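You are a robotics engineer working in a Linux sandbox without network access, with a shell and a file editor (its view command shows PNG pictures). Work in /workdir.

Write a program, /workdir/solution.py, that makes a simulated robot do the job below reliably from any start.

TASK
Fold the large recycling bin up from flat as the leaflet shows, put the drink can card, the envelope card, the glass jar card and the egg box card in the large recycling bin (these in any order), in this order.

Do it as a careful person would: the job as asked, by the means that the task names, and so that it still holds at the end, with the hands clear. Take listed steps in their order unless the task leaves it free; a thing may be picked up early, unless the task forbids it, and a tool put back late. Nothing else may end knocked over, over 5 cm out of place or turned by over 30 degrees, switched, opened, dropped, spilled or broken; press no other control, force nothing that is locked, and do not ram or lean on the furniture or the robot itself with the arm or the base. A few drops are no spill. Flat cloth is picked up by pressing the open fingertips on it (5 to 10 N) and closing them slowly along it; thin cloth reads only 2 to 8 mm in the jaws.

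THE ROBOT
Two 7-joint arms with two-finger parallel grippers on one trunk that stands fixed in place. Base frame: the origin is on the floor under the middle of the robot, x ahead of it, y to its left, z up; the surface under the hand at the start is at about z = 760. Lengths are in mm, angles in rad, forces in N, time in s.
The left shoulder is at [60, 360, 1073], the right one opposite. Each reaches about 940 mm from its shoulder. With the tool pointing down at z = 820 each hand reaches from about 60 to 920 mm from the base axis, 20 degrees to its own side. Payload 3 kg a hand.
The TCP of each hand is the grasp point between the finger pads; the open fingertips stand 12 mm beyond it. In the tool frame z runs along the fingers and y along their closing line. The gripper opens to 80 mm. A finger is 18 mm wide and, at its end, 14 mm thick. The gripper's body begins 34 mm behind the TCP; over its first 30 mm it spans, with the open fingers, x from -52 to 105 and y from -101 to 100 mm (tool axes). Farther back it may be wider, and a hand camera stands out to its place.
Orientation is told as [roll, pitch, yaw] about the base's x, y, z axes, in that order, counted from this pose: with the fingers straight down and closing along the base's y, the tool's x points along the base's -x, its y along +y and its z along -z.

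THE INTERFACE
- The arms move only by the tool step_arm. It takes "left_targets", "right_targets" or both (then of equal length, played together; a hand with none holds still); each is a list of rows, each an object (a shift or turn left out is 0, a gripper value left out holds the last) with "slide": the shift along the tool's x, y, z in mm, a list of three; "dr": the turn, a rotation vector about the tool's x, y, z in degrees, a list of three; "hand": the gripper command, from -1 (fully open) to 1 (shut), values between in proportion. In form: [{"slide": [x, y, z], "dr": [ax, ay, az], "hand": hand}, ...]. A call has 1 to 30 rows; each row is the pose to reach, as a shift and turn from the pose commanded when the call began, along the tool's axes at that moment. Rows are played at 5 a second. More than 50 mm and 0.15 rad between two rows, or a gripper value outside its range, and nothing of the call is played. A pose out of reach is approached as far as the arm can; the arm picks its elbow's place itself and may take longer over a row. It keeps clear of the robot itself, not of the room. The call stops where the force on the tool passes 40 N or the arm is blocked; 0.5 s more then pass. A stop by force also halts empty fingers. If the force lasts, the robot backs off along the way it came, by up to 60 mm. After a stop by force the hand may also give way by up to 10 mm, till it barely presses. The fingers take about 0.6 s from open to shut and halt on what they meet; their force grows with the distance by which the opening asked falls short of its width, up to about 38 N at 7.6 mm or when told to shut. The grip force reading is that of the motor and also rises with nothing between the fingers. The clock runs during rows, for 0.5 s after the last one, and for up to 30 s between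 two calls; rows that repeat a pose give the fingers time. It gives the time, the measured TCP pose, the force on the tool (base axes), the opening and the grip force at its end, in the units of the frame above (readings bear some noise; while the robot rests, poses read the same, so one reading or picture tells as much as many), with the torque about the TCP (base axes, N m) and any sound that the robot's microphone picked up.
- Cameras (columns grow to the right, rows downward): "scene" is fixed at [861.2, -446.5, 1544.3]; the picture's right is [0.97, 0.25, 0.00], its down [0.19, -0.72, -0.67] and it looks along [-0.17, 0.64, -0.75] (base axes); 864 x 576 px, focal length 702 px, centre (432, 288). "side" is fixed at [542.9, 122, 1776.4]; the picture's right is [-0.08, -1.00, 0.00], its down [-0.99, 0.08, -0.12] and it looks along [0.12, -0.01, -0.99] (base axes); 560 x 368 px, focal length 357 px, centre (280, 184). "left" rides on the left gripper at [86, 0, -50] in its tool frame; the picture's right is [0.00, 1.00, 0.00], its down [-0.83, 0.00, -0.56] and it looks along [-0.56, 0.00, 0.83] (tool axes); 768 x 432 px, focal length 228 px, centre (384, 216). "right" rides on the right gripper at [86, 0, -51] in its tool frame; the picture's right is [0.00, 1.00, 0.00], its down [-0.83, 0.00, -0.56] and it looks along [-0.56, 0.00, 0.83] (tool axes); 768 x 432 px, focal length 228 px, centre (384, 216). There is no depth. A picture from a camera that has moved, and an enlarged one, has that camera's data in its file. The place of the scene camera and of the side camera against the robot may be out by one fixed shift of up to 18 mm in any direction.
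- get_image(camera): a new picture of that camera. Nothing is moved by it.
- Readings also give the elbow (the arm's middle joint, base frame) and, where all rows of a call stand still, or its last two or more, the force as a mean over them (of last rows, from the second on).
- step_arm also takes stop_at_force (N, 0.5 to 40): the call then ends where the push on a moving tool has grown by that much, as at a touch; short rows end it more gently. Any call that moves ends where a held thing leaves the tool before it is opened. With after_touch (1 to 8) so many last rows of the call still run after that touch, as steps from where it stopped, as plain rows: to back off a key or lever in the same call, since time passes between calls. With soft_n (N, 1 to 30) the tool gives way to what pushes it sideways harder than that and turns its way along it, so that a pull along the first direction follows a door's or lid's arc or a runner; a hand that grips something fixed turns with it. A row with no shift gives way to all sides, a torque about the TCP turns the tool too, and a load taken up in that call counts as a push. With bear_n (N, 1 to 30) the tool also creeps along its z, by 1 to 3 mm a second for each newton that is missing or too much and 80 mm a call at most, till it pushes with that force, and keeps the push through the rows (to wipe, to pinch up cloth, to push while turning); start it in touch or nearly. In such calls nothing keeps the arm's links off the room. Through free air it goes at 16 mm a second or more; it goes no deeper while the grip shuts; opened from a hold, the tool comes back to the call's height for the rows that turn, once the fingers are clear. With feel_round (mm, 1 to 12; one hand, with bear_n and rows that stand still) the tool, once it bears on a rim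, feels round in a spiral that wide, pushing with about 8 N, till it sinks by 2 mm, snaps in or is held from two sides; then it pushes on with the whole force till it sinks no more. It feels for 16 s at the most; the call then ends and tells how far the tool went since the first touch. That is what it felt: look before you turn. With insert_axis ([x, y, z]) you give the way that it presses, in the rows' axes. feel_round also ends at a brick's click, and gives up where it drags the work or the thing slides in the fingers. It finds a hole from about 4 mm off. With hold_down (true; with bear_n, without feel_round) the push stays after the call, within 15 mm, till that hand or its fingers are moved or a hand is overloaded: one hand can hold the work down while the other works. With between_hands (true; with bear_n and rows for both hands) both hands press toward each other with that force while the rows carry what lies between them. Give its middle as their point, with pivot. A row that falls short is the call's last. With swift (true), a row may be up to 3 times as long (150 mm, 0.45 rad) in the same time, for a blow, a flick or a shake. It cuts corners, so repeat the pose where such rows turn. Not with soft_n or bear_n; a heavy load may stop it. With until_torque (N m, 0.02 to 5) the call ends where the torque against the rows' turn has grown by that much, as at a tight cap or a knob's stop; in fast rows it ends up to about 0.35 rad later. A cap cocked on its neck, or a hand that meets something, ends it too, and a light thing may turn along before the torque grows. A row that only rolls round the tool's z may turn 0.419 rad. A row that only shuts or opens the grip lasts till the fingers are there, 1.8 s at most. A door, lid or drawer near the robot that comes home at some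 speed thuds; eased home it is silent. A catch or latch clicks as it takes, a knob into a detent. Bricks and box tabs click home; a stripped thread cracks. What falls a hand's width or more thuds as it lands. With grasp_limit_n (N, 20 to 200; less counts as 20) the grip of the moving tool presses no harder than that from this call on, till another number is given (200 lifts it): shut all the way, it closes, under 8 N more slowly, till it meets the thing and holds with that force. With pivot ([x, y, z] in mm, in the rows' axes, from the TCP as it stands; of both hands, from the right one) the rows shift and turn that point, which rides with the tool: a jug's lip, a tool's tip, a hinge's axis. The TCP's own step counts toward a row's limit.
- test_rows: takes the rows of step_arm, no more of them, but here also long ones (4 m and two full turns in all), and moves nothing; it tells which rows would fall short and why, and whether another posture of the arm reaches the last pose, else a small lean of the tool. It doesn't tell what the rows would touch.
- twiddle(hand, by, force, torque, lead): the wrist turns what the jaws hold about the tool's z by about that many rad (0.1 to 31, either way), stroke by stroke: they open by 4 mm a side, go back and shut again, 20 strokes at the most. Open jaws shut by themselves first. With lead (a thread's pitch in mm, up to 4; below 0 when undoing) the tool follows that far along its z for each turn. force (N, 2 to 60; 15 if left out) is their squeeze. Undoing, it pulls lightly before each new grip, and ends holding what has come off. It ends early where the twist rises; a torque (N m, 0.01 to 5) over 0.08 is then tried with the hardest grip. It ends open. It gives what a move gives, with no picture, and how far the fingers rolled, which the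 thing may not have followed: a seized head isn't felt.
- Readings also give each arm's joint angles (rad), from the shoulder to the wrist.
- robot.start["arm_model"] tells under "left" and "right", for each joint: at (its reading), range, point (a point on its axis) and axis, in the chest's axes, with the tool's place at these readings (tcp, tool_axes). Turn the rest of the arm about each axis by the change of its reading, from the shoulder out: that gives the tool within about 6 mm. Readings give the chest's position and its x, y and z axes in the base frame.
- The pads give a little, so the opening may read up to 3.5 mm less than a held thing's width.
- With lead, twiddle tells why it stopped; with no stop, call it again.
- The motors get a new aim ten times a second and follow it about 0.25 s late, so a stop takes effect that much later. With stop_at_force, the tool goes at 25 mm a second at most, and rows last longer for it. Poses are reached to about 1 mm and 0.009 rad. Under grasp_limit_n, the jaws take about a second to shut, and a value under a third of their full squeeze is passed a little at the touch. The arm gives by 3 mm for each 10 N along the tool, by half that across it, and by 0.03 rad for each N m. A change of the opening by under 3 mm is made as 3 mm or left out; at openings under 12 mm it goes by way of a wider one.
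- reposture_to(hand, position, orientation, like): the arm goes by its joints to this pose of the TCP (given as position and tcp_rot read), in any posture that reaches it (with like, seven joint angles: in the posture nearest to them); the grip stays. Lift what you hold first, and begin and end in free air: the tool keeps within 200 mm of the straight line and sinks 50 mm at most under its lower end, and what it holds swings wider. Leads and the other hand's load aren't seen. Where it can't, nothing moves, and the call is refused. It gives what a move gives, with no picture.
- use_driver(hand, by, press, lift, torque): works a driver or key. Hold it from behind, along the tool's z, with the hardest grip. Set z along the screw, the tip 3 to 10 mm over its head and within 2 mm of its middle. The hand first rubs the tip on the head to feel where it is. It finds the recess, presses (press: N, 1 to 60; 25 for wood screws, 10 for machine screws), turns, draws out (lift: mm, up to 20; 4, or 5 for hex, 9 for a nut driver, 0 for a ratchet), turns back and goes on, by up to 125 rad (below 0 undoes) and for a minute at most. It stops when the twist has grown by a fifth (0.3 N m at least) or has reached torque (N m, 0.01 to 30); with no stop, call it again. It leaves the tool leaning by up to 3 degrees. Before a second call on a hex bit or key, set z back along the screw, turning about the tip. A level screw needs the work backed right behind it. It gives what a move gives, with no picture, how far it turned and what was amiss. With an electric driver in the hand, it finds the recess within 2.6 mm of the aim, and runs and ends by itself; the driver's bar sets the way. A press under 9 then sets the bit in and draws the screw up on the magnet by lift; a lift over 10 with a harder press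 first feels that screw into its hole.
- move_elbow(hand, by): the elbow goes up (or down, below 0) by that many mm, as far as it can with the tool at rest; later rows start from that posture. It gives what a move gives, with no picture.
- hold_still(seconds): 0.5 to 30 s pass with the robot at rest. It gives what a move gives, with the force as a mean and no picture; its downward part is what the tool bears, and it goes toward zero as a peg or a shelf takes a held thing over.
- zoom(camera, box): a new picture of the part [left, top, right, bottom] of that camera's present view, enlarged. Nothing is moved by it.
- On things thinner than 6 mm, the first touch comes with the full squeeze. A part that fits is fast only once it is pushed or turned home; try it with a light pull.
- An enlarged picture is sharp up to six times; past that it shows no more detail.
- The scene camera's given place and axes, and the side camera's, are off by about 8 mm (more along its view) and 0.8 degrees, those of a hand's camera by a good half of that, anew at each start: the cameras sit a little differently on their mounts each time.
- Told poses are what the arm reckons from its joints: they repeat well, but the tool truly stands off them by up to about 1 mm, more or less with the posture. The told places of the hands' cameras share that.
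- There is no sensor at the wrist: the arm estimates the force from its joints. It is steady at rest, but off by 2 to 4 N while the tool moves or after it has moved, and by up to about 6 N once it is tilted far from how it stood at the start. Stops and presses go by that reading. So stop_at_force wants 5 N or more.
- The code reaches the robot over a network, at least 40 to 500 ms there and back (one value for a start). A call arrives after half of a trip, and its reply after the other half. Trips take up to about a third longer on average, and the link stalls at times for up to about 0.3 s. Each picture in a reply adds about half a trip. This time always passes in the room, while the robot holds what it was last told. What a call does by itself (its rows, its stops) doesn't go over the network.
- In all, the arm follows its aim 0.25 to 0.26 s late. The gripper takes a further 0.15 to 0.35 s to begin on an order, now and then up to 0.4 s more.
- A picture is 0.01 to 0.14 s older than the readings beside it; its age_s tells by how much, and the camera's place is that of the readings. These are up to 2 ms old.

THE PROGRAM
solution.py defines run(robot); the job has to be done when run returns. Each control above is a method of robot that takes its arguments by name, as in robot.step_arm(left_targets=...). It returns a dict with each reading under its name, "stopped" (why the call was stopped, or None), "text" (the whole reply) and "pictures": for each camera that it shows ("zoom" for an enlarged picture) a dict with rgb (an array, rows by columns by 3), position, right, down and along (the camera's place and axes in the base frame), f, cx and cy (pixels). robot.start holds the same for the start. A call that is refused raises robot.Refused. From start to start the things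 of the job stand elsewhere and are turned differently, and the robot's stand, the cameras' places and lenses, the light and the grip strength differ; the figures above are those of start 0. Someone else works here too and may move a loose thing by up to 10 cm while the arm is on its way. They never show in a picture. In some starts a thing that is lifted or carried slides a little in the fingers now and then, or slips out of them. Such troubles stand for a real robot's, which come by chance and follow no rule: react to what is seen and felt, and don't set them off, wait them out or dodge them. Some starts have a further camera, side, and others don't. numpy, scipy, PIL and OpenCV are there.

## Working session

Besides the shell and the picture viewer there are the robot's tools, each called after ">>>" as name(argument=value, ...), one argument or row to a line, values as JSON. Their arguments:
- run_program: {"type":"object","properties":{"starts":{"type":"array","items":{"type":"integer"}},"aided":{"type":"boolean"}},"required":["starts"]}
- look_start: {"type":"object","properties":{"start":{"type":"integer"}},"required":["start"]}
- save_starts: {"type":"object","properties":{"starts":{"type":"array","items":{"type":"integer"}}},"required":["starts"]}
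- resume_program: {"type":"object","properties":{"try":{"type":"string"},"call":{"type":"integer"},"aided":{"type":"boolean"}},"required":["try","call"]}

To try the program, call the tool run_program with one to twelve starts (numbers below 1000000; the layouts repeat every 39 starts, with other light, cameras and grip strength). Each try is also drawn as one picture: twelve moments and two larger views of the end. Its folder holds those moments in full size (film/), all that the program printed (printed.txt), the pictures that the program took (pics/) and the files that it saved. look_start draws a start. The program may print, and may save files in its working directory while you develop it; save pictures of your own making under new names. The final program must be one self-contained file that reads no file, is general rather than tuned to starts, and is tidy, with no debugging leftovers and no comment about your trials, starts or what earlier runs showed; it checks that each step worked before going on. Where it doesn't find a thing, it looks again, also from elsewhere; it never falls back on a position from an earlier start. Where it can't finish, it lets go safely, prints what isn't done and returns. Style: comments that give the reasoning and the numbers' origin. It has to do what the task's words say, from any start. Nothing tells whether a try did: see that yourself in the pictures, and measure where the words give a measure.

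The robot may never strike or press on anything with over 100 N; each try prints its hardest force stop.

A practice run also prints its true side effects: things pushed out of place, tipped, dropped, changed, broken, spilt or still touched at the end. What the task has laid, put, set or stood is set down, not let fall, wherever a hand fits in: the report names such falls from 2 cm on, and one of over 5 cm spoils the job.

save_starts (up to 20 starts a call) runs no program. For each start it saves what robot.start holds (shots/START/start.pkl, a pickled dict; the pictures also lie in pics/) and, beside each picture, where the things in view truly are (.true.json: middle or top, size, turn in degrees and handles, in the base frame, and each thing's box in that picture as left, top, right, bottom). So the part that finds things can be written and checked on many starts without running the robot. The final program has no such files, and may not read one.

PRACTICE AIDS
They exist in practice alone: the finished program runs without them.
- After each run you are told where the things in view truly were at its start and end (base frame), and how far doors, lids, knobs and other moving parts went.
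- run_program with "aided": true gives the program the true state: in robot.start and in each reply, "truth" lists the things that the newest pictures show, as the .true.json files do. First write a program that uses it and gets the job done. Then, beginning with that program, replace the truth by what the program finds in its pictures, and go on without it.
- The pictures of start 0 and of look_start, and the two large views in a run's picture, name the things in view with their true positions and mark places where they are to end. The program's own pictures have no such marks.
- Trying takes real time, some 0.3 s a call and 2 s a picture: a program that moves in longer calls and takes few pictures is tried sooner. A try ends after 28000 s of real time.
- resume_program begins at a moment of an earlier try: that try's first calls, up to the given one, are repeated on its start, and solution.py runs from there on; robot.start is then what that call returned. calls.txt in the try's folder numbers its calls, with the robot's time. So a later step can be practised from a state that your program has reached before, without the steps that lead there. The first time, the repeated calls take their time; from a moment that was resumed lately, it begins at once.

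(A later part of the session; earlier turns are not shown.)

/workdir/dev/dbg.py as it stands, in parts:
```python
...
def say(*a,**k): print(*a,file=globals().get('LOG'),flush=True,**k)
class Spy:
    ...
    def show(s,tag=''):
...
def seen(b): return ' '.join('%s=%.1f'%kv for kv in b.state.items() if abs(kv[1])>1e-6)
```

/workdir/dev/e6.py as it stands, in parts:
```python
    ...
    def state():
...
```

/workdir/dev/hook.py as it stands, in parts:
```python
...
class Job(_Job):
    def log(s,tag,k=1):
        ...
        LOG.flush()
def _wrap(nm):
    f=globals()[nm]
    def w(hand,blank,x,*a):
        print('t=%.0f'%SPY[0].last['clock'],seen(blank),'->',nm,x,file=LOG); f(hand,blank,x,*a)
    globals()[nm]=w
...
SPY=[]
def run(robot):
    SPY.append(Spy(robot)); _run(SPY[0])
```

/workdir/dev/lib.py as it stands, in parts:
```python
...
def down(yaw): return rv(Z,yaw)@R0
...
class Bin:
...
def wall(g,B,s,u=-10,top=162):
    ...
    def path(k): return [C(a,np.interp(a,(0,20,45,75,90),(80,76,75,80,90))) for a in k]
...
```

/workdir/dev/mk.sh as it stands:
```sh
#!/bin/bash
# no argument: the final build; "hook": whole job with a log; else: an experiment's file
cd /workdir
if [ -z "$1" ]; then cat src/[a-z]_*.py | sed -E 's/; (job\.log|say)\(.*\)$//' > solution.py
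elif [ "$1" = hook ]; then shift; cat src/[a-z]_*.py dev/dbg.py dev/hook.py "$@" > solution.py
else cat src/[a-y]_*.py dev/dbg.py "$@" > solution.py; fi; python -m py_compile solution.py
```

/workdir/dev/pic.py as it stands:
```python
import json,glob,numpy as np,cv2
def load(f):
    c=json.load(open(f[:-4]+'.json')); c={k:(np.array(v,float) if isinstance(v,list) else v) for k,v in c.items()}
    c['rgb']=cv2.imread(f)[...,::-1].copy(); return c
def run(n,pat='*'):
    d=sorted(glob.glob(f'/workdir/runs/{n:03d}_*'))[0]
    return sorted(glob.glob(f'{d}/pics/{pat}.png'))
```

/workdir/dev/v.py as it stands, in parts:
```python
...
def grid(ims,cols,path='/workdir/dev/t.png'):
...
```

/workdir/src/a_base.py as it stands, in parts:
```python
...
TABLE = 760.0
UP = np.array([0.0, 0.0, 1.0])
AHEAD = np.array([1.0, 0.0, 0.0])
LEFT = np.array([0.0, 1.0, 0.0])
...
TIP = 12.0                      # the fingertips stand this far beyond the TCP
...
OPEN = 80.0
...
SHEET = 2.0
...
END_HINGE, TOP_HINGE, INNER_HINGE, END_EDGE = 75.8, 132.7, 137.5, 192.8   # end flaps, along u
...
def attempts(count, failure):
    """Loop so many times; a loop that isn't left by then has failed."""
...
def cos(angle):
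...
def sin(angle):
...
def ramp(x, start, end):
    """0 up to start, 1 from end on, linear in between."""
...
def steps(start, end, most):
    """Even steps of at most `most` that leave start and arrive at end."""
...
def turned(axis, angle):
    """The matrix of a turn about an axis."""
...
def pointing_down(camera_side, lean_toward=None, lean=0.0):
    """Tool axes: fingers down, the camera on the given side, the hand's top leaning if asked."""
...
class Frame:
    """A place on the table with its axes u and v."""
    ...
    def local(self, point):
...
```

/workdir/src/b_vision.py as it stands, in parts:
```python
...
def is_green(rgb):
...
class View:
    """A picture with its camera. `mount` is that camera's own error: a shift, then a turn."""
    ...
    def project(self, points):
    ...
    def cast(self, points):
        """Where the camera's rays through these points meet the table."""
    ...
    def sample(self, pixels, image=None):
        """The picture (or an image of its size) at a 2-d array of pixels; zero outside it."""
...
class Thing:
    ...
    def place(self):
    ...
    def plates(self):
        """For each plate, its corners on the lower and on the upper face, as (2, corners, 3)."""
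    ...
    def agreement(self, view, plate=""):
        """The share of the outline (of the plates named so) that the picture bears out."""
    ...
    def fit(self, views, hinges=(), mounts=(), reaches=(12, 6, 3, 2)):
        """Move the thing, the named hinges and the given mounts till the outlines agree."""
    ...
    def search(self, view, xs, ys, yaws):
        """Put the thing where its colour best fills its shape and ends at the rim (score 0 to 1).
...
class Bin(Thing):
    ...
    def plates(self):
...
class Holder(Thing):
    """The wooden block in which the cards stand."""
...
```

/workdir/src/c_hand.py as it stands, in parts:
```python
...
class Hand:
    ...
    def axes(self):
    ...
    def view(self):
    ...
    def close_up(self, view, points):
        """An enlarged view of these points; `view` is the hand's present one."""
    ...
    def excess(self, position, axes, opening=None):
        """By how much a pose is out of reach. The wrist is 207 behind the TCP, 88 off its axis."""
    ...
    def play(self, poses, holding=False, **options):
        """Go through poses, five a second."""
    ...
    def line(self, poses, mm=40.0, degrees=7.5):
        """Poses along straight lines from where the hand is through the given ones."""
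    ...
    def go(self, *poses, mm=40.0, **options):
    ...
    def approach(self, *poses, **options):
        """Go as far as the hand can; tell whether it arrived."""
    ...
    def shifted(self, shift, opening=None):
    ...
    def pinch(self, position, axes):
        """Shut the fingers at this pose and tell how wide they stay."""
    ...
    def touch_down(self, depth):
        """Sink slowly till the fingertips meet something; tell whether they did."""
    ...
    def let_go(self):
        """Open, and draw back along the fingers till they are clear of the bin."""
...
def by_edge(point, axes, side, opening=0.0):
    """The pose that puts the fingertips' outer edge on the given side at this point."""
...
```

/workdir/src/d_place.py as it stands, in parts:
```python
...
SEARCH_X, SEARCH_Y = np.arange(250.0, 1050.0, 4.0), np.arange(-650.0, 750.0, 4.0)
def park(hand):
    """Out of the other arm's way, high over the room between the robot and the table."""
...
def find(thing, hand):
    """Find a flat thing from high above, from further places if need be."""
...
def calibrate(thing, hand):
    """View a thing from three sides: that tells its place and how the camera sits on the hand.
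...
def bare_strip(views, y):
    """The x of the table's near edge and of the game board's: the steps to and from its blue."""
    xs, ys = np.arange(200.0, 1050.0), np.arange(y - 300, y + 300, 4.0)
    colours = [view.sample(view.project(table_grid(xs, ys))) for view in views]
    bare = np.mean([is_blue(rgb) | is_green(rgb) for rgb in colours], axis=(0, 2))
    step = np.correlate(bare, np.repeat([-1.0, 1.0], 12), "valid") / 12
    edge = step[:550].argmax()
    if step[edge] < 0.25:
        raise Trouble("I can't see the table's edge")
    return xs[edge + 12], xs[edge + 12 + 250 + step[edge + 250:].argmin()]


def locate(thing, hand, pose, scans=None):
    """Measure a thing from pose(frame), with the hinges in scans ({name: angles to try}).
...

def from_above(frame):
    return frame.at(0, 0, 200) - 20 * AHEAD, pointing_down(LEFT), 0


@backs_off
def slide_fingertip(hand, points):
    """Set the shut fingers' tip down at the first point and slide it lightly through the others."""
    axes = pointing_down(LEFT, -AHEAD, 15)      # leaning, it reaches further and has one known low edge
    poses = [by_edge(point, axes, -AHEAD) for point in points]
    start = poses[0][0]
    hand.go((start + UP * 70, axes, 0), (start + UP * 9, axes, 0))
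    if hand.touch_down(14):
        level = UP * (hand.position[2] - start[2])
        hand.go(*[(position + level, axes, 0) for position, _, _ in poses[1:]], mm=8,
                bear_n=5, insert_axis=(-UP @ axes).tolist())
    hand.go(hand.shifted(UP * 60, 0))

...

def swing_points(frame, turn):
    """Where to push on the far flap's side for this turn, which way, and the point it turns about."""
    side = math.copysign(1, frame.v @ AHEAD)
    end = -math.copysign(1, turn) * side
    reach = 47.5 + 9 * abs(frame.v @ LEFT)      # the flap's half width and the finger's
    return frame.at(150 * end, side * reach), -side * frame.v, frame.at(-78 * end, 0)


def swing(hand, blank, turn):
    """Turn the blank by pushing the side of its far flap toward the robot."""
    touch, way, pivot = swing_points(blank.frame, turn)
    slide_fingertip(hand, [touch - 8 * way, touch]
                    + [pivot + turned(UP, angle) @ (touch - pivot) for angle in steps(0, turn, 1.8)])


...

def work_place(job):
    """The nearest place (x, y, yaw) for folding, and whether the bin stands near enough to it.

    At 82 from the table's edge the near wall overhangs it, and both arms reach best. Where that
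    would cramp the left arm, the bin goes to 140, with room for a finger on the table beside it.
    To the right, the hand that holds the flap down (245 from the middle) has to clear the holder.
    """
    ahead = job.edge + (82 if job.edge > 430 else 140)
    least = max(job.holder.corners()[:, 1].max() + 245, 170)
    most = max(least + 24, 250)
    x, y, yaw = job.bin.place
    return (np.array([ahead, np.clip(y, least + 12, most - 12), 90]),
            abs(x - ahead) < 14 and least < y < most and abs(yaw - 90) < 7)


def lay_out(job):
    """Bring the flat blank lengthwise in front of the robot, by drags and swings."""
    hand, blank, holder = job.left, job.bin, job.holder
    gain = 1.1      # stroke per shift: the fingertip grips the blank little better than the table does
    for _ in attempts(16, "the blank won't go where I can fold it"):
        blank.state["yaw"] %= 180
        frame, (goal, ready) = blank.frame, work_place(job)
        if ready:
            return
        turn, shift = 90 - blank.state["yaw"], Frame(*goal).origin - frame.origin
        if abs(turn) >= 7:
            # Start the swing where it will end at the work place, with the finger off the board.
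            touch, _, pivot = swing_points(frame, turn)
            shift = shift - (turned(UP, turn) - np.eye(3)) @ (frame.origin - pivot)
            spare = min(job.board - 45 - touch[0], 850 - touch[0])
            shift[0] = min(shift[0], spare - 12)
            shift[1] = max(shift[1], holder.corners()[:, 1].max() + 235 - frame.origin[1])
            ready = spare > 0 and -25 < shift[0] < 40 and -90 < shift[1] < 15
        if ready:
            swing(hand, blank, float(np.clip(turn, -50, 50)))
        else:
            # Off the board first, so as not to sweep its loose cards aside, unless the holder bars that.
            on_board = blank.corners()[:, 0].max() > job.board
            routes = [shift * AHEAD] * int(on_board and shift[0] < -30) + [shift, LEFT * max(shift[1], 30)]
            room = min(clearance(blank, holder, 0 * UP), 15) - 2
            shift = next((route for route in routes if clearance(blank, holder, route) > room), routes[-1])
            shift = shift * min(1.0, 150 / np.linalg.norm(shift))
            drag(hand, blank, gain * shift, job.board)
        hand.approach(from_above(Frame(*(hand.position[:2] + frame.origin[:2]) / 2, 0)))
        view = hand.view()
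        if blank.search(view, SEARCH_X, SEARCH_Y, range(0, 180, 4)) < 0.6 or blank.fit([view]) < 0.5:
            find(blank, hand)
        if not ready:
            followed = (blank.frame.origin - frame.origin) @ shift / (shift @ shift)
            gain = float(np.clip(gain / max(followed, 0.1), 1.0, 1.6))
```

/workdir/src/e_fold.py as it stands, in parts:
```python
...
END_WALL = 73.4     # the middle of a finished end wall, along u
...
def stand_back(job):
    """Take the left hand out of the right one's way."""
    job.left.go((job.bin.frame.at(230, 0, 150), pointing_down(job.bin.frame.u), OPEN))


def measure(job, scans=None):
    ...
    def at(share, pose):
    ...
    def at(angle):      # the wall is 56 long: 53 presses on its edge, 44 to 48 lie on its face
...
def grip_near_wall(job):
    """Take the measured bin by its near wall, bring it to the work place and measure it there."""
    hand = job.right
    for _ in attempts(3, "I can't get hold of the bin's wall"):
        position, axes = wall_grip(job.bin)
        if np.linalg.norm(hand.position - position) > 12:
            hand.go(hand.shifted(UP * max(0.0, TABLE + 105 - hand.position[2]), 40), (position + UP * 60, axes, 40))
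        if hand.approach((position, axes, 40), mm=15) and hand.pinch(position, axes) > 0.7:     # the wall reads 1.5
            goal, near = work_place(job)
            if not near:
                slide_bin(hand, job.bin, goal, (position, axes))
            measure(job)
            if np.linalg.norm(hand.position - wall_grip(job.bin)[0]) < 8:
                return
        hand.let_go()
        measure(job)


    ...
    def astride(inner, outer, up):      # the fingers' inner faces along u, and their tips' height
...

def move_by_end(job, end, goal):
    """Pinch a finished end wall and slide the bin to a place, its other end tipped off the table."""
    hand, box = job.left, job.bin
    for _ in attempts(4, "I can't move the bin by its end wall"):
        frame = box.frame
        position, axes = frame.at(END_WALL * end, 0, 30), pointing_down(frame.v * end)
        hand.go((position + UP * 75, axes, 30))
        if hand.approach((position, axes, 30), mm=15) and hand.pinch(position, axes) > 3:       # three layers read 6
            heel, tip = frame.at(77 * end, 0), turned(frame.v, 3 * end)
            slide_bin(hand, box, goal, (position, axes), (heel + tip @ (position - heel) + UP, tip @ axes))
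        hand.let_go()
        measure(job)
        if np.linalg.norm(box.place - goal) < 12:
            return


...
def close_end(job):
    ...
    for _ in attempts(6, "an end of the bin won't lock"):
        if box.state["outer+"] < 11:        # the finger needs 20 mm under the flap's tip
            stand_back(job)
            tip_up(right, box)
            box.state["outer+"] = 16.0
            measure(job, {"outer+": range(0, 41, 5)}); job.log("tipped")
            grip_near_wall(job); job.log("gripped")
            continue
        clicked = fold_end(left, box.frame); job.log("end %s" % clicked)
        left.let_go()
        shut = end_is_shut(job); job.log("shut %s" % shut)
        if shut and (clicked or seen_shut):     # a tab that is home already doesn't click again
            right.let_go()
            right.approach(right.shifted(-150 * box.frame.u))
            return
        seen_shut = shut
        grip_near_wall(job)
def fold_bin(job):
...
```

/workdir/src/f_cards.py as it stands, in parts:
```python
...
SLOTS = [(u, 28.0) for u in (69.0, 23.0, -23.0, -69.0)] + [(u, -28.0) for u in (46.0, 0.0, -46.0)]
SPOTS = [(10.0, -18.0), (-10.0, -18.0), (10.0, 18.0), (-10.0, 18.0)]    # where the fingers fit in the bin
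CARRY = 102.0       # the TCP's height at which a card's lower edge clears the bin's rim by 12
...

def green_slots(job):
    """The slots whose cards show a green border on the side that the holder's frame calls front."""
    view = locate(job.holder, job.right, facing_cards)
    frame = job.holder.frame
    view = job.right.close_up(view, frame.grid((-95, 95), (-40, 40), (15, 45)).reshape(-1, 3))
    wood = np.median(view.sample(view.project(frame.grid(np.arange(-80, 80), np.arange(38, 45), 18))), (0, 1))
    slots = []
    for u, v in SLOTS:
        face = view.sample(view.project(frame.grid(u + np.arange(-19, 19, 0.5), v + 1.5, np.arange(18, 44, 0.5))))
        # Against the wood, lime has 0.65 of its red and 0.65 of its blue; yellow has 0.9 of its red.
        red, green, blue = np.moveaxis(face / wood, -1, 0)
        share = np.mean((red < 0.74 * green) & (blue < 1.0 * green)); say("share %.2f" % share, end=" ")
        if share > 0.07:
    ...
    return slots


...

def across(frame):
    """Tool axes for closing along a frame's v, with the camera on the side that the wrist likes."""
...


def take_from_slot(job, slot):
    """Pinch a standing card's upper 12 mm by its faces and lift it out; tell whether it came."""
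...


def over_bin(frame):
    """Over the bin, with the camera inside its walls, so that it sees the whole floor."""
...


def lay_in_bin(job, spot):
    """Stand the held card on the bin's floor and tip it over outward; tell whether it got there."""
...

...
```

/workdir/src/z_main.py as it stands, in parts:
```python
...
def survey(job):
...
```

View /workdir/dev/t.png

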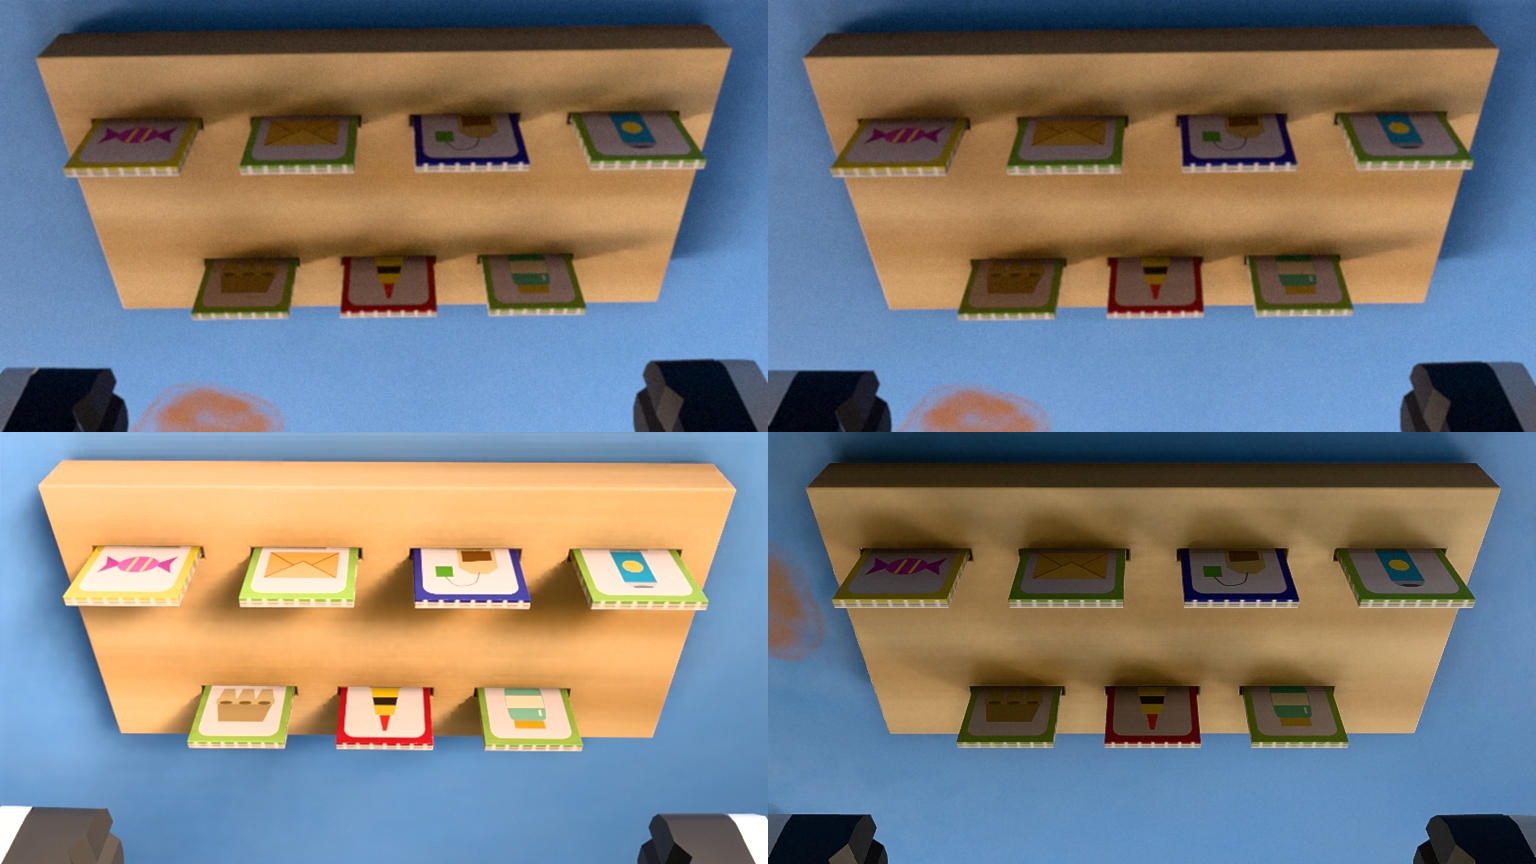

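```bash
cd /workdir; cat > dev/lime.py <<'E'
import sys; sys.path.insert(0,'dev')
from v import *
import glob,os
for d in sorted(glob.glob('runs/04[4-9]_*'))+sorted(glob.glob('runs/0[6-9]*')):
    zs=sorted(glob.glob(d+'/pics/*zoom.png'))
    if not zs: continue
    rs=sorted(glob.glob(d+'/pics/*_right.png'))
    for z in zs[:2]:
        before=[r for r in rs if r<z]
        h=Holder(); m=np.zeros(6); v=View(load(before[-1]),m); zv=View(load(z),m)
        c=zv.cast(zv.position+zv.axes[2]*100+((np.array([384,216])-zv.centre)/zv.focal*100)@zv.axes[:2])
        h.state.update(x=c[0],y=c[1]); near=np.arange(-200,200,4.)
        s=h.search(v,c[0]+near,c[1]+near,range(0,180,4)); h.fit([v]); a=h.fit([v,zv],mounts=[m])
        if (v.position-h.frame.origin)@h.frame.v<0: h.state['yaw']+=180
        frame=h.frame; view=zv
        wood = np.median(view.sample(view.project(frame.grid(np.arange(-80, 80), np.arange(38, 45), 18))), (0, 1))
        out=[];out2=[]
        for u,vv in SLOTS:
            face = view.sample(view.project(frame.grid(u + np.arange(-19, 19, 0.5), vv + 1.5, np.arange(18, 44, 0.5))))
            red, green, blue = np.moveaxis(face / wood, -1, 0)
            q=np.where(blue<green,red/green,2)
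            out.append(np.percentile(q,7))
            out2.append(np.mean((red<0.8*green)&(blue<green)))
        print(d[5:],'%.2f'%a,np.array(out),np.array(out2))
E
python dev/lime.py
```

```text
045_start2 0.78 [2.   1.03 1.03 1.02 1.03 1.06 1.01] [0.01 0.02 0.02 0.02 0.   0.   0.  ]
045_start2 0.92 [0.62 1.01 0.62 0.9  0.63 1.02 0.64] [0.2  0.02 0.2  0.   0.2  0.   0.2 ]
045_start27 0.67 [1.02 1.02 1.02 2.   0.99 1.01 1.03] [0.02 0.02 0.02 0.01 0.   0.   0.  ]
045_start27 0.93 [0.66 1.04 0.66 0.9  0.68 1.03 0.67] [0.2  0.02 0.19 0.   0.2  0.   0.19]
045_start6 0.85 [0.64 1.03 0.64 0.91 0.68 1.14 0.68] [0.18 0.02 0.18 0.   0.18 0.   0.17]
045_start6 0.66 [1.02 1.   1.01 1.01 1.01 1.02 1.  ] [0. 0. 0. 0. 0. 0. 0.]
045_start8 0.66 [1.02 1.01 1.01 1.01 0.99 1.   1.  ] [0.02 0.01 0.01 0.02 0.   0.   0.  ]
045_start8 0.86 [0.63 1.02 0.63 0.9  0.66 1.03 0.72] [0.2  0.02 0.2  0.   0.25 0.   0.17]
046_start17 0.84 [0.63 1.03 0.65 0.92 0.68 1.03 0.7 ] [0.19 0.02 0.19 0.   0.19 0.   0.17]
048_start0 0.67 [1.02 1.01 1.02 2.   1.01 1.01 1.  ] [0.01 0.01 0.   0.   0.   0.   0.  ]
048_start0 0.92 [0.62 1.02 0.62 0.9  0.66 1.03 0.66] [0.18 0.02 0.18 0.   0.19 0.   0.19]
048_start16 0.75 [0.64 1.02 0.64 0.92 0.65 1.04 0.66] [0.21 0.03 0.2  0.   0.22 0.   0.18]
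048_start5 0.69 [1.03 1.02 1.01 1.01 2.   2.   2.  ] [0.   0.02 0.01 0.02 0.01 0.01 0.01]
048_start5 0.88 [0.65 1.01 0.64 0.9  0.66 1.03 0.66] [0.2  0.02 0.19 0.   0.2  0.   0.19]
049_start18 0.85 [0.6  1.06 0.61 0.9  0.64 1.13 0.68] [0.19 0.03 0.2  0.   0.25 0.   0.17]
049_start22 0.84 [0.63 1.02 0.63 0.91 0.66 1.04 0.66] [0.19 0.03 0.19 0.   0.22 0.   0.19]
049_start24 0.67 [1.01 1.01 1.01 1.01 1.   0.99 0.99] [0.02 0.01 0.02 0.02 0.   0.   0.  ]
049_start24 0.91 [0.61 1.02 0.61 0.89 0.65 1.03 0.66] [0.2  0.02 0.19 0.   0.23 0.   0.19]
049_start29 0.81 [0.64 1.03 0.65 0.93 0.67 1.08 0.74] [0.17 0.02 0.17 0.   0.22 0.   0.12]
049_start29 0.67 [1.02 1.02 1.02 1.02 1.02 1.02 1.  ] [0. 0. 0. 0. 0. 0. 0.]
049_start34 0.89 [1.03 1.04 1.02 1.02 2.   2.   2.  ] [0.   0.01 0.   0.   0.   0.   0.  ]
049_start34 0.91 [0.65 1.01 0.65 0.9  0.67 1.03 0.67] [0.19 0.02 0.18 0.   0.19 0.   0.19]
049_start38 0.67 [2.   2.   2.   2.   1.04 1.16 2.  ] [0.   0.01 0.01 0.   0.   0.   0.  ]
049_start38 0.87 [0.7  1.08 0.7  0.86 0.72 1.06 0.72] [0.19 0.02 0.19 0.   0.18 0.   0.19]
```

```bash
cd /workdir; cp -r src dev/src_049; python - <<'E'
import re
def sub(path,a,b,count=1):
    s=open(path).read(); assert a in s,(path,a[:60]); open(path,'w').write(s.replace(a,b,count))
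def between(path,a,b,new):
    s=open(path).read(); i=s.index(a); j=s.index(b,i) if b else len(s); open(path,'w').write(s[:i]+new+s[j:])

P='src/d_place.py'
between(P,'@backs_off\ndef slide_fingertip','def swing_points','''def track_blank(job):
    """See where the left hand's last stroke has taken the blank."""
    hand, blank = job.left, job.bin
    x, y = (hand.position[:2] + blank.place[:2]) / 2
    hand.approach((np.array([x - 20, y, TABLE + 200]), pointing_down(LEFT), 0))
    view = hand.view()
    if blank.search(view, SEARCH_X, SEARCH_Y, range(0, 180, 4)) < 0.6 or blank.fit([view]) < 0.5:
        find(blank, hand)


@backs_off
def slide_fingertip(hand, points, pace=8):
    """Set the shut fingers' tip down at the first point and slide it lightly through the others."""
    axes = pointing_down(LEFT, -AHEAD, 15)      # leaning, it reaches further and has one known low edge
    poses = [by_edge(point, axes, -AHEAD) for point in points]
    start = poses[0][0]
    hand.go((start + UP * 70, axes, 0), (start + UP * 9, axes, 0))
    if hand.touch_down(14):
        level = UP * (hand.position[2] - start[2])
        path = hand.line([(position + level, axes, 0) for position, _, _ in poses[1:]], pace)
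        hand.play([hand.shifted(0)] * 3 + path, bear_n=5, insert_axis=(-UP @ axes).tolist())
    hand.go(hand.shifted(UP * 60, 0))


def clearance(thing, holder, shift):
    """How near a thing comes to the holder on this shift."""
    corners = [plate[0] for plate in thing.plates().values()]
    rim = np.vstack([c + (np.roll(c, 1, 0) - c) * share for c in corners for share in np.arange(0, 1, 0.1)])
    return min((np.abs(holder.frame.local(rim + shift * share)[:, :2]) - (95, 50)).max(1).min()
               for share in np.linspace(0, 1, 12))


def drag(job, routes, gain, pace=8):
    """Drag the blank on the first route that clears the holder; tell by what share it followed."""
    blank, middle = job.bin, job.bin.frame.origin
    room = min(clearance(blank, job.holder, 0 * UP), 15) - 2
    shift = next((route for route in routes if clearance(blank, job.holder, route) > room), routes[-1])
    shift = shift * min(1.0, 150 / np.linalg.norm(shift))
    start = middle - gain * shift / 6       # the fingertip slips forward on the floor panel
    start[0] = min(start[0], job.board - 90); say("drag", seen(blank), shift, pace)
    slide_fingertip(job.left, [start, start + gain * shift], pace)
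    track_blank(job)
    return (blank.frame.origin - middle) @ shift / (shift @ shift)


def pull_off_board(job):
    """Draw the blank off the game board briskly, like a tablecloth, so that cards under it stay."""
    for _ in range(4):
        overlap = job.bin.corners()[:, 0].max() - job.board
        way = min(overlap + 80, job.bin.state["x"] - job.edge - 50)
        if way < 35:
            return
        drag(job, [-way * AHEAD, way * (LEFT / 2 - AHEAD), 60 * LEFT], 1.1, pace=40)


''')
sub(P,'''def from_above(frame):
    return frame.at(0, 0, 200) - 20 * AHEAD, pointing_down(LEFT), 0


''','')
between(P,'def swing(hand','def work_place','''def swing(job, turn):
    """Turn the blank by pushing the side of its far flap toward the robot."""
    touch, way, pivot = swing_points(job.bin.frame, turn); say("swing", seen(job.bin), turn)
    arc = [pivot + turned(UP, angle) @ (touch - pivot) for angle in steps(0, turn, 1.8)]
    slide_fingertip(job.left, [touch - 8 * way, touch] + arc)
    track_blank(job)


''')
between(P,'def lay_out',None,'''def lay_out(job):
    """Bring the flat blank lengthwise in front of the robot, by drags and swings."""
    blank = job.bin
    pull_off_board(job)
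    gain = 1.1      # stroke per shift: the fingertip grips the blank little better than the table does
    for _ in attempts(16, "the blank won't go where I can fold it"):
        blank.state["yaw"] %= 180
        frame, (goal, ready) = blank.frame, work_place(job)
        if ready:
            return
        turn, shift = 90 - blank.state["yaw"], Frame(*goal).origin - frame.origin
        if abs(turn) >= 7:
            # Start the swing where it will end at the work place, with the finger off the board.
            touch, _, pivot = swing_points(frame, turn)
            shift = shift - (turned(UP, turn) - np.eye(3)) @ (frame.origin - pivot)
            spare = min(job.board - 45 - touch[0], 850 - touch[0])
            shift[0] = min(shift[0], spare - 12)
            shift[1] = max(shift[1], job.holder.corners()[:, 1].max() + 235 - frame.origin[1])
            ready = spare > 0 and -25 < shift[0] < 40 and -90 < shift[1] < 15
        if ready:
            swing(job, float(np.clip(turn, -50, 50)))
        else:
            followed = drag(job, [shift, LEFT * max(shift[1], 30)], gain)
            gain = float(np.clip(gain / max(followed, 0.1), 1.0, 1.6))


''')

P='src/e_fold.py'
sub(P,'job.left.go((job.bin.frame.at(230','job.left.approach((job.bin.frame.at(230')
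sub(P,'''@backs_off
def slide_bin(''','''@backs_off
def pinch_wall(hand, position, axes, opening, least):
    """Come down astride a wall and pinch it; tell whether the fingers stay `least` apart."""
    if np.linalg.norm(hand.position - position) > 12:
        hand.go(hand.shifted(UP * max(0.0, TABLE + 105 - hand.position[2]), opening),
                (position + UP * (TABLE + 105 - position[2]), axes, opening))
    hand.go((position, axes, opening), mm=15)
    return hand.pinch(position, axes) > least


@backs_off
def slide_bin(''')
sub(P,'''        if np.linalg.norm(hand.position - position) > 12:
            hand.go(hand.shifted(UP * max(0.0, TABLE + 105 - hand.position[2]), 40), (position + UP * 60, axes, 40))
        if hand.approach((position, axes, 40), mm=15) and hand.pinch(position, axes) > 0.7:     # the wall reads 1.5
''','''        if pinch_wall(hand, position, axes, 40, 0.7):       # one layer reads 1.5
''')
sub(P,'''        hand.go((position + UP * 75, axes, 30))
        if hand.approach((position, axes, 30), mm=15) and hand.pinch(position, axes) > 3:       # three layers read 6
''','''        if pinch_wall(hand, position, axes, 30, 3):     # three layers read 6
''')
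between(P,'@backs_off\ndef fold_end','def move_by_end','''def astride(frame, inner, outer, up):
    """The fingers on either side of the end wall: their inner faces along u, and their tips' height."""
    return frame.at((inner + outer) / 2, 0, up + TIP), pointing_down(frame.v), outer - inner


def roll_flap(hand, box):
    """Raise the end flap and roll it over the ears, till the fingers stand astride the doubled wall."""
    frame, length = box.frame, END_EDGE - END_HINGE

    def finger(out, up, v=0.0):
        return by_edge(frame.at(END_HINGE + out, v, SHEET / 2 + up), pointing_down(frame.v), -frame.u, OPEN)

    def raising(angle):     # under the flap's tip, beside its tab at first
        return finger(length * cos(angle) + sin(angle), max(5, length * sin(angle) - 30 + 14 * ramp(angle, 15, 75)),
                      25 - 25 * ramp(angle, 45, 90))

    def rolling(angle):     # round the top crease, 58 over the floor
        return finger(45 * cos(angle) + sin(angle) - 2.4 * ramp(angle, 90, 135), 58 + 45 * sin(angle) - cos(angle))

    hand.go(finger(length + 9, 90, 25), finger(length + 9, 5, 25))
    if frame.local(box.corners())[:, 0].max() > 140:
        hand.play([raising(angle) for angle in steps(5, 50, 5)])
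        hand.play([raising(angle) for angle in steps(50, 90, 6)] + [rolling(angle) for angle in steps(90, 180, 8)])
    else:       # a flap that has sprung open again stays curled, so push on its outer wall
        hand.go(finger(45, 25), finger(20, 35), finger(1, 45), finger(1, 58), finger(-8, 63), rolling(180), mm=7)
    hand.play([astride(frame, 42, 122, 54)] + [astride(frame, 42, outer, 49) for outer in (122, 108, 94, 84, 79)])
    hand.play([astride(frame, inner, 79, up) for inner, up in ((43, 44), (43, 39), (43, 34), (46, 28), (50, 22))])
    hand.play([astride(frame, inner, 78, 20) for inner in (54, 58, 62, 66)])


def press_tab(hand, frame):
    """Bear on the doubled wall's top with the palm while the fingers bring its tab over the slot.

    The wall is 6.8 thick. Squeezed, its layers couldn't slide, so the fingers stop just short of it.
    """
    hand.play([astride(frame, END_WALL - 7, END_WALL + 7, up) for up in (17, 14, 13)])
    for opening in (7.5, 14, 7, 14, 8, 14, 0, 14):
        hand.play([hand.shifted(0, opening)] * 7, bear_n=18); say("press", opening, frame.local(hand.position), hand.width)
        if hand.clicked:
            return


@backs_off
def fold_end(hand, box):
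    """Fold the end flap in, unless it stands there already, and lock it; tell whether it clicked."""
    hand.clicked = False
    if box.state["outer+"] < 80:
        roll_flap(hand, box)
    else:
        hand.go(astride(box.frame, 58, 88, 80), astride(box.frame, 58, 88, 20), mm=15)
    press_tab(hand, box.frame)
    return hand.clicked


def end_is_shut(job):
    """Look down on the end at +u. Unlocked, its flap has sprung out over the table and is measured."""
    hand, box = job.left, job.bin
    hand.approach((box.frame.at(END_WALL, 0, 120), pointing_down(box.frame.v), OPEN))
    view = hand.view()
    beyond = view.sample(view.project(box.frame.grid(np.arange(92, 108), np.arange(-30, 31), 0)))
    shut = is_green(beyond).mean() < 0.3; say("beyond %.2f" % is_green(beyond).mean())
    hinges = ("outer+", "top+", "inner+")
    box.state.update(zip(hinges, (90.0, 94.0, 85.0) if shut else (48.0, 35.0, 55.0)))
    measure(job, None if shut else {hinge: range(0, 61, 10) for hinge in hinges})
    return shut


''')
sub(P,'clicked = fold_end(left, box.frame)','clicked = fold_end(left, box)')

P='src/f_cards.py'
between(P,'def green_slots','def across','''def redness(job):
    """For each slot, how little red there is in its card's border, against the wood of the holder.

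    Lime reads 0.6 to 0.75, yellow 0.9, and the other borders and the cards' backs read 1 or more.
    """
    view = locate(job.holder, job.right, facing_cards)
    frame = job.holder.frame
    view = job.right.close_up(view, frame.grid((-95, 95), (-40, 40), (15, 45)).reshape(-1, 3))
    wood = np.median(view.sample(view.project(frame.grid(np.arange(-80, 80), np.arange(38, 45), 18))), (0, 1))
    readings = {}
    for u, v in SLOTS:
        face = view.sample(view.project(frame.grid(u + np.arange(-19, 19, 0.5), v + 1.5, np.arange(18, 44, 0.5))))
        red, green, blue = np.moveaxis((face + 1) / wood, -1, 0)
        readings[u, v] = np.percentile(np.where(blue < green, red / green, 2), 7)   # a border fills 20 %
    return readings


def wanted_slots(job):
    """Look at the holder from either side in turn till just four lime borders show."""
    for attempt in attempts(6, "I can't make out the four cards"):
        if attempt % 2 == 0:
            calibrate(job.holder, job.right)
        readings = redness(job); say("redness", np.array(list(readings.values())) * 100)
        fourth, fifth = sorted(readings.values())[3:5]
        if fourth < min(0.85, fifth - 0.06):
            return [slot for slot in SLOTS if readings[slot] <= fourth]
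        job.holder.state["yaw"] += 180


''')
between(P,'def take_from_slot','def over_bin','''def holds_card(hand):
    return 1.5 < hand.width < 4.5       # by its faces a card reads 2.2


def take_from_slot(job, slot):
    """Pinch a standing card's upper 12 mm by its faces and lift it out; tell whether it came."""
    hand, holder = job.right, job.holder
    locate(holder, hand, lambda frame: (frame.at(0, 0, 130) + 10 * across(frame)[:, 0], across(frame), OPEN))
    position, axes = holder.frame.at(*slot, 29 + TIP), across(holder.frame)
    if (hand.approach((position + UP * 40, axes, 26), (position + UP * 20, axes, 26))
            and hand.approach((position, axes, 26), mm=4, stop_at_force=8)):
        view = hand.view(); say("astride agreement %.2f" % holder.agreement(view))
        hand.approach(*[(position, axes, 0)] * 4)
        if not holds_card(hand):
            hand.approach(*[(position, axes, 26)] * 3)
    hand.approach(hand.shifted(UP * 12), mm=6)
    hand.approach(hand.shifted(UP * (TABLE + CARRY - hand.position[2])))
    return holds_card(hand)


''')
between(P,'def lay_in_bin',None,'''def shortfall(hand, place):
    """By how much a hand fails to reach the farthest spot in a bin at this place."""
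    frame = Frame(*place)
    return max(hand.excess(frame.at(u, v, 32), pointing_down(-frame.v)) for u in (-26, 26) for v in (-18, 18))


def bring_bin(job):
    """Slide the bin toward the holder with the left hand, till the right one reaches into it."""
    box = job.bin
    goal = np.array([job.edge + 64, box.place[1], 90])
    while shortfall(job.right, goal) > -8 and clearance(box, job.holder, Frame(*goal).origin - box.frame.origin) > 22:
        goal[1] -= 4
    park(job.right)
    move_by_end(job, 1, goal); job.log("brought")
    park(job.left)


def look_into_bin(job):
    view = locate(job.bin, job.right, over_bin)
    if shortfall(job.right, job.bin.place) > 8:     # it has been moved
        bring_bin(job)
        view = locate(job.bin, job.right, over_bin)
    return view


def lay_in_bin(job, spot):
    """Stand the held card on the bin's floor and tip it over outward; tell whether it got there."""
    hand = job.right
    look_into_bin(job)
    frame = job.bin.frame
    axes, outward = pointing_down(-frame.v), frame.u * np.sign(spot[0])
    hand.go((frame.at(*spot, CARRY), axes, None))
    if not holds_card(hand):
        return False
    hand.approach((frame.at(*spot, 36 + TIP), axes, None))
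    hand.touch_down(19)     # deeper, the gripper's body would meet the rim
    hand.approach(*[hand.shifted(UP + outward * way, 26) for way in (0, 0, 0, 8, 12, 16, 16)])
    hand.approach(hand.shifted(UP * 70))
    return True


def floor_covered(job):
    """The area of the bin's floor that isn't green; a card adds 530 face up and 900 face down."""
    view = look_into_bin(job)
    floor = view.sample(view.project(job.bin.frame.grid(np.arange(-66, 67), np.arange(-46, 47), 4)))
    return np.sum(~is_green(floor))


def fill_bin(job):
    if shortfall(job.right, job.bin.place) > -8:
        bring_bin(job)
    else:
        park(job.right)
        park(job.left)
    covered = 0
    for slot, spot in zip(wanted_slots(job), SPOTS):
        for _ in range(3):
            held = take_from_slot(job, slot); job.log("taken %s" % held, 0)
            laid = held and lay_in_bin(job, spot)
            before, covered = covered, floor_covered(job); job.log("laid %s %d" % (laid, covered), 2)
            if covered > before + (100 if laid else 300):
                job.cards_left -= 1
                break


''')
P='src/z_main.py'
sub(P,'''near edge
''','''near edge
        self.folded, self.cards_left = False, len(SPOTS)
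''')
between(P,'def run(robot)',None,'''def run(robot):
    job = Job(robot)
    try:
        survey(job)
        fold_bin(job)
        job.folded = True
        fill_bin(job)
    except (Trouble, robot.Refused) as trouble:
        print(f"I had to stop: {trouble}.")
        if job.folded and holds_card(job.right):
            job.right.touch_down(job.right.position[2] - TABLE - TIP)
        for hand in (job.left, job.right):
            hand.let_go()
    for hand in (job.right, job.left):
        park(hand)
    if not job.folded:
        print("Not done: the bin isn't folded up, and no card is in it.")
    elif job.cards_left:
        print(f"Not done: {job.cards_left} of the four cards didn't get into the bin.")
''')
s=open('dev/hook.py').read(); i=s.index('def _wrap'); j=s.index('SPY=[]'); open('dev/hook.py','w').write(s[:i]+s[j:])
E
cat > dev/sab1.py <<'E'
_pt=press_tab; _n=[0]
def press_tab(hand,frame):
    _n[0]+=1
    if _n[0]==1: return
    if _n[0]==3:
        hand.play([astride(frame, END_WALL - 7, END_WALL + 7, up) for up in (17, 14)]); hand.play([hand.shifted(0,0)]*4); return
    _pt(hand,frame)
E
dev/mk.sh hook dev/sab1.py; grep -n "from_above" src/*.py
```

```text
(no output)
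```

>>> run_program(
  starts=[25,37,29],
  aided=true,
)

```text
start 25: the program ran to its end; ended at 677 s after 313 calls; force stops 0; side effects: card light bulb was pushed out of place; picture: runs/059_start25/film.png
truly, at the start (base frame, mm): large recycling bin middle [599.0, 113.0, 763.0], turned -43.0 degrees; drink can card middle [507.0, -195.0, 786.0], turned 8.0 degrees; large recycling bin top [602.0, 116.0, 764.0], turned -43.0 degrees; envelope card middle [598.0, -181.0, 786.0], turned 8.0 degrees; glass jar card middle [521.0, -136.0, 786.0], turned 8.0 degrees; egg box card middle [612.0, -123.0, 786.0], turned 8.0 degrees; tea bag card middle [552.0, -188.0, 786.0], turned 8.0 degrees; card holder middle [571.0, -157.0, 769.0], turned 8.0 degrees; glue tube card middle [567.0, -129.0, 786.0], turned 8.0 degrees; sweet wrapper card middle [643.0, -175.0, 786.0], turned 8.0 degrees; large recycling bin back wall middle [653.0, 171.0, 763.0], turned to 0.0 degrees (shut 90.0, open 0.0); large recycling bin left back ear middle [582.0, 235.0, 762.0], turned to -0.0 degrees (shut 90.0, open 0.0); large recycling bin right back ear middle [722.0, 105.0, 764.0], turned to 0.0 degrees (shut 90.0, open 0.0); banana peel card middle [745.0, 125.0, 762.0], turned -59.0 degrees; large recycling bin left outer wall middle [522.0, 184.0, 762.0], turned to 0.2 degrees (shut 90.0, open 0.0); large recycling bin right outer wall middle [676.0, 42.0, 764.0], turned to 0.1 degrees (shut 90.0, open 0.0)
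truly, at the end (base frame, mm): 
truly, parts that move: large recycling bin back wall turns from 90 (shut) to 0 (open) degrees: 0 at the start, 0 to 154.4 on the way, 90.1 at the end; large recycling bin left back ear turns from 90 (shut) to 0 (open) degrees: -0 at the start, -30.7 to 172.1 on the way, 89.4 at the end; large recycling bin right back ear turns from 90 (shut) to 0 (open) degrees: 0 at the start, -30.7 to 172 on the way, 89.4 at the end; large recycling bin left outer wall turns from 90 (shut) to 0 (open) degrees: 0.2 at the start, 0 to 90.4 on the way, 89.5 at the end; large recycling bin right outer wall turns from 90 (shut) to 0 (open) degrees: 0.1 at the start, -0.1 to 90.5 on the way, 89.5 at the end; large recycling bin left inner wall turns from 90 (shut) to 0 (open) degrees: 0 at the start, -0.1 to 88.7 on the way, 88 at the end; large recycling bin left wall top turns from 90 (shut) to 0 (open) degrees: 0.1 at the start, -0.1 to 103.6 on the way, 91.3 at the end; large recycling bin left front ear turns from 90 (shut) to 0 (open) degrees: 0.3 at the start, -44.3 to 172.1 on the way, 89.4 at the end

start 37: the program ran to its end; ended at 595 s after 335 calls; force stops 8, the hardest at 54 N; side effects: none; picture: runs/059_start37/film.png
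truly, at the start (base frame, mm): large recycling bin middle [573.0, 141.0, 763.0], turned 163.0 degrees; drink can card middle [434.0, -154.0, 786.0], turned -5.0 degrees; large recycling bin top [572.0, 137.0, 764.0], turned 163.0 degrees; envelope card middle [525.0, -162.0, 786.0], turned -5.0 degrees; glass jar card middle [461.0, -101.0, 786.0], turned -5.0 degrees; egg box card middle [553.0, -108.0, 786.0], turned -5.0 degrees; large recycling bin right front ear middle [505.0, 244.0, 761.0], turned to 0.2 degrees (shut 90.0, open 0.0); large recycling bin front wall middle [597.0, 217.0, 762.0], turned to 0.0 degrees (shut 90.0, open 0.0); large recycling bin right outer wall middle [473.0, 172.0, 762.0], turned to 0.2 degrees (shut 90.0, open 0.0); sweet wrapper card middle [571.0, -166.0, 786.0], turned -5.0 degrees; large recycling bin right wall top middle [444.0, 182.0, 761.0], turned to 0.1 degrees (shut 90.0, open 0.0); large recycling bin right inner wall middle [415.0, 191.0, 761.0], turned to 0.1 degrees (shut 90.0, open 0.0); tea bag card middle [480.0, -158.0, 786.0], turned -5.0 degrees; glue tube card middle [507.0, -104.0, 786.0], turned -5.0 degrees; large recycling bin right back ear middle [458.0, 95.0, 762.0], turned to -0.0 degrees (shut 90.0, open 0.0); large recycling bin left front ear middle [687.0, 187.0, 763.0], turned to -0.0 degrees (shut 90.0, open 0.0)
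truly, at the end (base frame, mm): large recycling bin middle [621.0, 492.0, 761.0], turned -142.0 degrees; drink can card middle [434.0, -154.0, 786.0], turned -5.0 degrees; envelope card middle [525.0, -162.0, 786.0], turned -5.0 degrees; glass jar card middle [461.0, -101.0, 786.0], turned -5.0 degrees; egg box card middle [553.0, -108.0, 786.0], turned -5.0 degrees; large recycling bin right inner wall middle [554.0, 439.0, 819.0], turned to 64.8 degrees (shut 90.0, open 0.0); large recycling bin right wall top middle [533.0, 423.0, 807.0], turned to 45.0 degrees (shut 90.0, open 0.0); large recycling bin right front ear middle [545.0, 469.0, 788.0], turned to 88.6 degrees (shut 90.0, open 0.0); large recycling bin right outer wall middle [547.0, 434.0, 783.0], turned to 50.4 degrees (shut 90.0, open 0.0); large recycling bin front wall middle [590.0, 532.0, 790.0], turned to 90.6 degrees (shut 90.0, open 0.0); large recycling bin right back ear middle [583.0, 419.0, 791.0], turned to 86.1 degrees (shut 90.0, open 0.0); large recycling bin back wall middle [655.0, 448.0, 789.0], turned to 80.5 degrees (shut 90.0, open 0.0); large recycling bin left front ear middle [662.0, 560.0, 788.0], turned to 87.3 degrees (shut 90.0, open 0.0); large recycling bin left back ear middle [700.0, 511.0, 791.0], turned to 87.7 degrees (shut 90.0, open 0.0); large recycling bin left outer wall middle [703.0, 556.0, 763.0], turned to 2.9 degrees (shut 90.0, open 0.0)
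truly, parts that move: large recycling bin right front ear turns from 90 (shut) to 0 (open) degrees: 0.2 at the start, -27.5 to 172.1 on the way, 88.6 at the end; large recycling bin front wall turns from 90 (shut) to 0 (open) degrees: 0 at the start, 0 to 153.7 on the way, 90.6 at the end; large recycling bin right outer wall turns from 90 (shut) to 0 (open) degrees: 0.2 at the start, -0 to 90.4 on the way, 50.4 at the end; large recycling bin right wall top turns from 90 (shut) to 0 (open) degrees: 0.1 at the start, -0.2 to 103.8 on the way, 45 at the end; large recycling bin right inner wall turns from 90 (shut) to 0 (open) degrees: 0.1 at the start, -0.1 to 115.2 on the way, 64.8 at the end; large recycling bin right back ear turns from 90 (shut) to 0 (open) degrees: -0 at the start, -27.5 to 172.1 on the way, 86.1 at the end; large recycling bin left front ear turns from 90 (shut) to 0 (open) degrees: -0 at the start, -27.5 to 172.1 on the way, 87.3 at the end; large recycling bin back wall turns from 90 (shut) to 0 (open) degrees: -0 at the start, -0 to 153.4 on the way, 80.5 at the end
I had to stop: I have lost sight of the bin.
Not done: the bin isn't folded up, and no card is in it.

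start 29: the program ran to its end; ended at 582 s after 252 calls; force stops 3, the hardest at 47 N; side effects: card banana peel was pushed out of place; picture: runs/059_start29/film.png
truly, at the start (base frame, mm): large recycling bin middle [659.0, 117.0, 762.0], turned -175.0 degrees; drink can card middle [575.0, -252.0, 786.0], turned -95.0 degrees; large recycling bin top [659.0, 113.0, 763.0], turned -175.0 degrees; envelope card middle [568.0, -344.0, 786.0], turned -95.0 degrees; glass jar card middle [629.0, -280.0, 786.0], turned -95.0 degrees; egg box card middle [622.0, -371.0, 786.0], turned -95.0 degrees; tea bag card middle [571.0, -298.0, 786.0], turned -95.0 degrees; sweet wrapper card middle [564.0, -390.0, 786.0], turned -95.0 degrees; glue tube card middle [625.0, -325.0, 786.0], turned -95.0 degrees; card holder middle [598.0, -323.0, 769.0], turned -95.0 degrees; large recycling bin right inner wall middle [494.0, 102.0, 761.0], turned to 0.1 degrees (shut 90.0, open 0.0); large recycling bin right wall top middle [524.0, 105.0, 761.0], turned to 0.2 degrees (shut 90.0, open 0.0); large recycling bin right outer wall middle [555.0, 108.0, 761.0], turned to 0.6 degrees (shut 90.0, open 0.0); large recycling bin right back ear middle [570.0, 31.0, 761.0], turned to 0.2 degrees (shut 90.0, open 0.0); large recycling bin right front ear middle [557.0, 186.0, 761.0], turned to 0.2 degrees (shut 90.0, open 0.0); large recycling bin back wall middle [666.0, 37.0, 762.0], turned to -0.0 degrees (shut 90.0, open 0.0)
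truly, at the end (base frame, mm): large recycling bin middle [517.0, 192.0, 761.0], turned 94.0 degrees; drink can card middle [575.0, -252.0, 786.0], turned -95.0 degrees; large recycling bin top [513.0, 191.0, 762.0], turned 94.0 degrees; envelope card middle [568.0, -344.0, 786.0], turned -95.0 degrees; glass jar card middle [629.0, -280.0, 786.0], turned -95.0 degrees; egg box card middle [622.0, -371.0, 786.0], turned -95.0 degrees; large recycling bin right inner wall middle [509.0, 296.0, 826.0], turned to 58.6 degrees (shut 90.0, open 0.0); sweet wrapper card middle [564.0, -390.0, 786.0], turned -95.0 degrees; large recycling bin right wall top middle [508.0, 311.0, 801.0], turned to 24.6 degrees (shut 90.0, open 0.0); large recycling bin right outer wall middle [510.0, 289.0, 780.0], turned to 41.3 degrees (shut 90.0, open 0.0); large recycling bin right back ear middle [483.0, 261.0, 788.0], turned to 94.6 degrees (shut 90.0, open 0.0); tea bag card middle [571.0, -298.0, 786.0], turned -95.0 degrees; large recycling bin right front ear middle [541.0, 266.0, 788.0], turned to 93.1 degrees (shut 90.0, open 0.0); card holder middle [598.0, -323.0, 769.0], turned -95.0 degrees; glue tube card middle [625.0, -325.0, 786.0], turned -95.0 degrees; large recycling bin back wall middle [466.0, 188.0, 790.0], turned to 90.1 degrees (shut 90.0, open 0.0)
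truly, parts that move: large recycling bin right inner wall turns from 90 (shut) to 0 (open) degrees: 0.1 at the start, 0 to 108.9 on the way, 58.6 at the end; large recycling bin right wall top turns from 90 (shut) to 0 (open) degrees: 0.2 at the start, -3.4 to 103.3 on the way, 24.6 at the end; large recycling bin right outer wall turns from 90 (shut) to 0 (open) degrees: 0.6 at the start, -0.1 to 90.5 on the way, 41.3 at the end; large recycling bin right back ear turns from 90 (shut) to 0 (open) degrees: 0.2 at the start, -28.1 to 172.1 on the way, 94.6 at the end; large recycling bin right front ear turns from 90 (shut) to 0 (open) degrees: 0.2 at the start, -31.9 to 172 on the way, 93.1 at the end; large recycling bin back wall turns from 90 (shut) to 0 (open) degrees: -0 at the start, -0 to 153.8 on the way, 90.1 at the end; large recycling bin front wall turns from 90 (shut) to 0 (open) degrees: -0 at the start, -0 to 154.6 on the way, 89.8 at the end; large recycling bin left front ear turns from 90 (shut) to 0 (open) degrees: -0 at the start, -31.9 to 172.1 on the way, 89.4 at the end
I had to stop: I have lost sight of the bin.
Not done: the bin isn't folded up, and no card is in it.
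```

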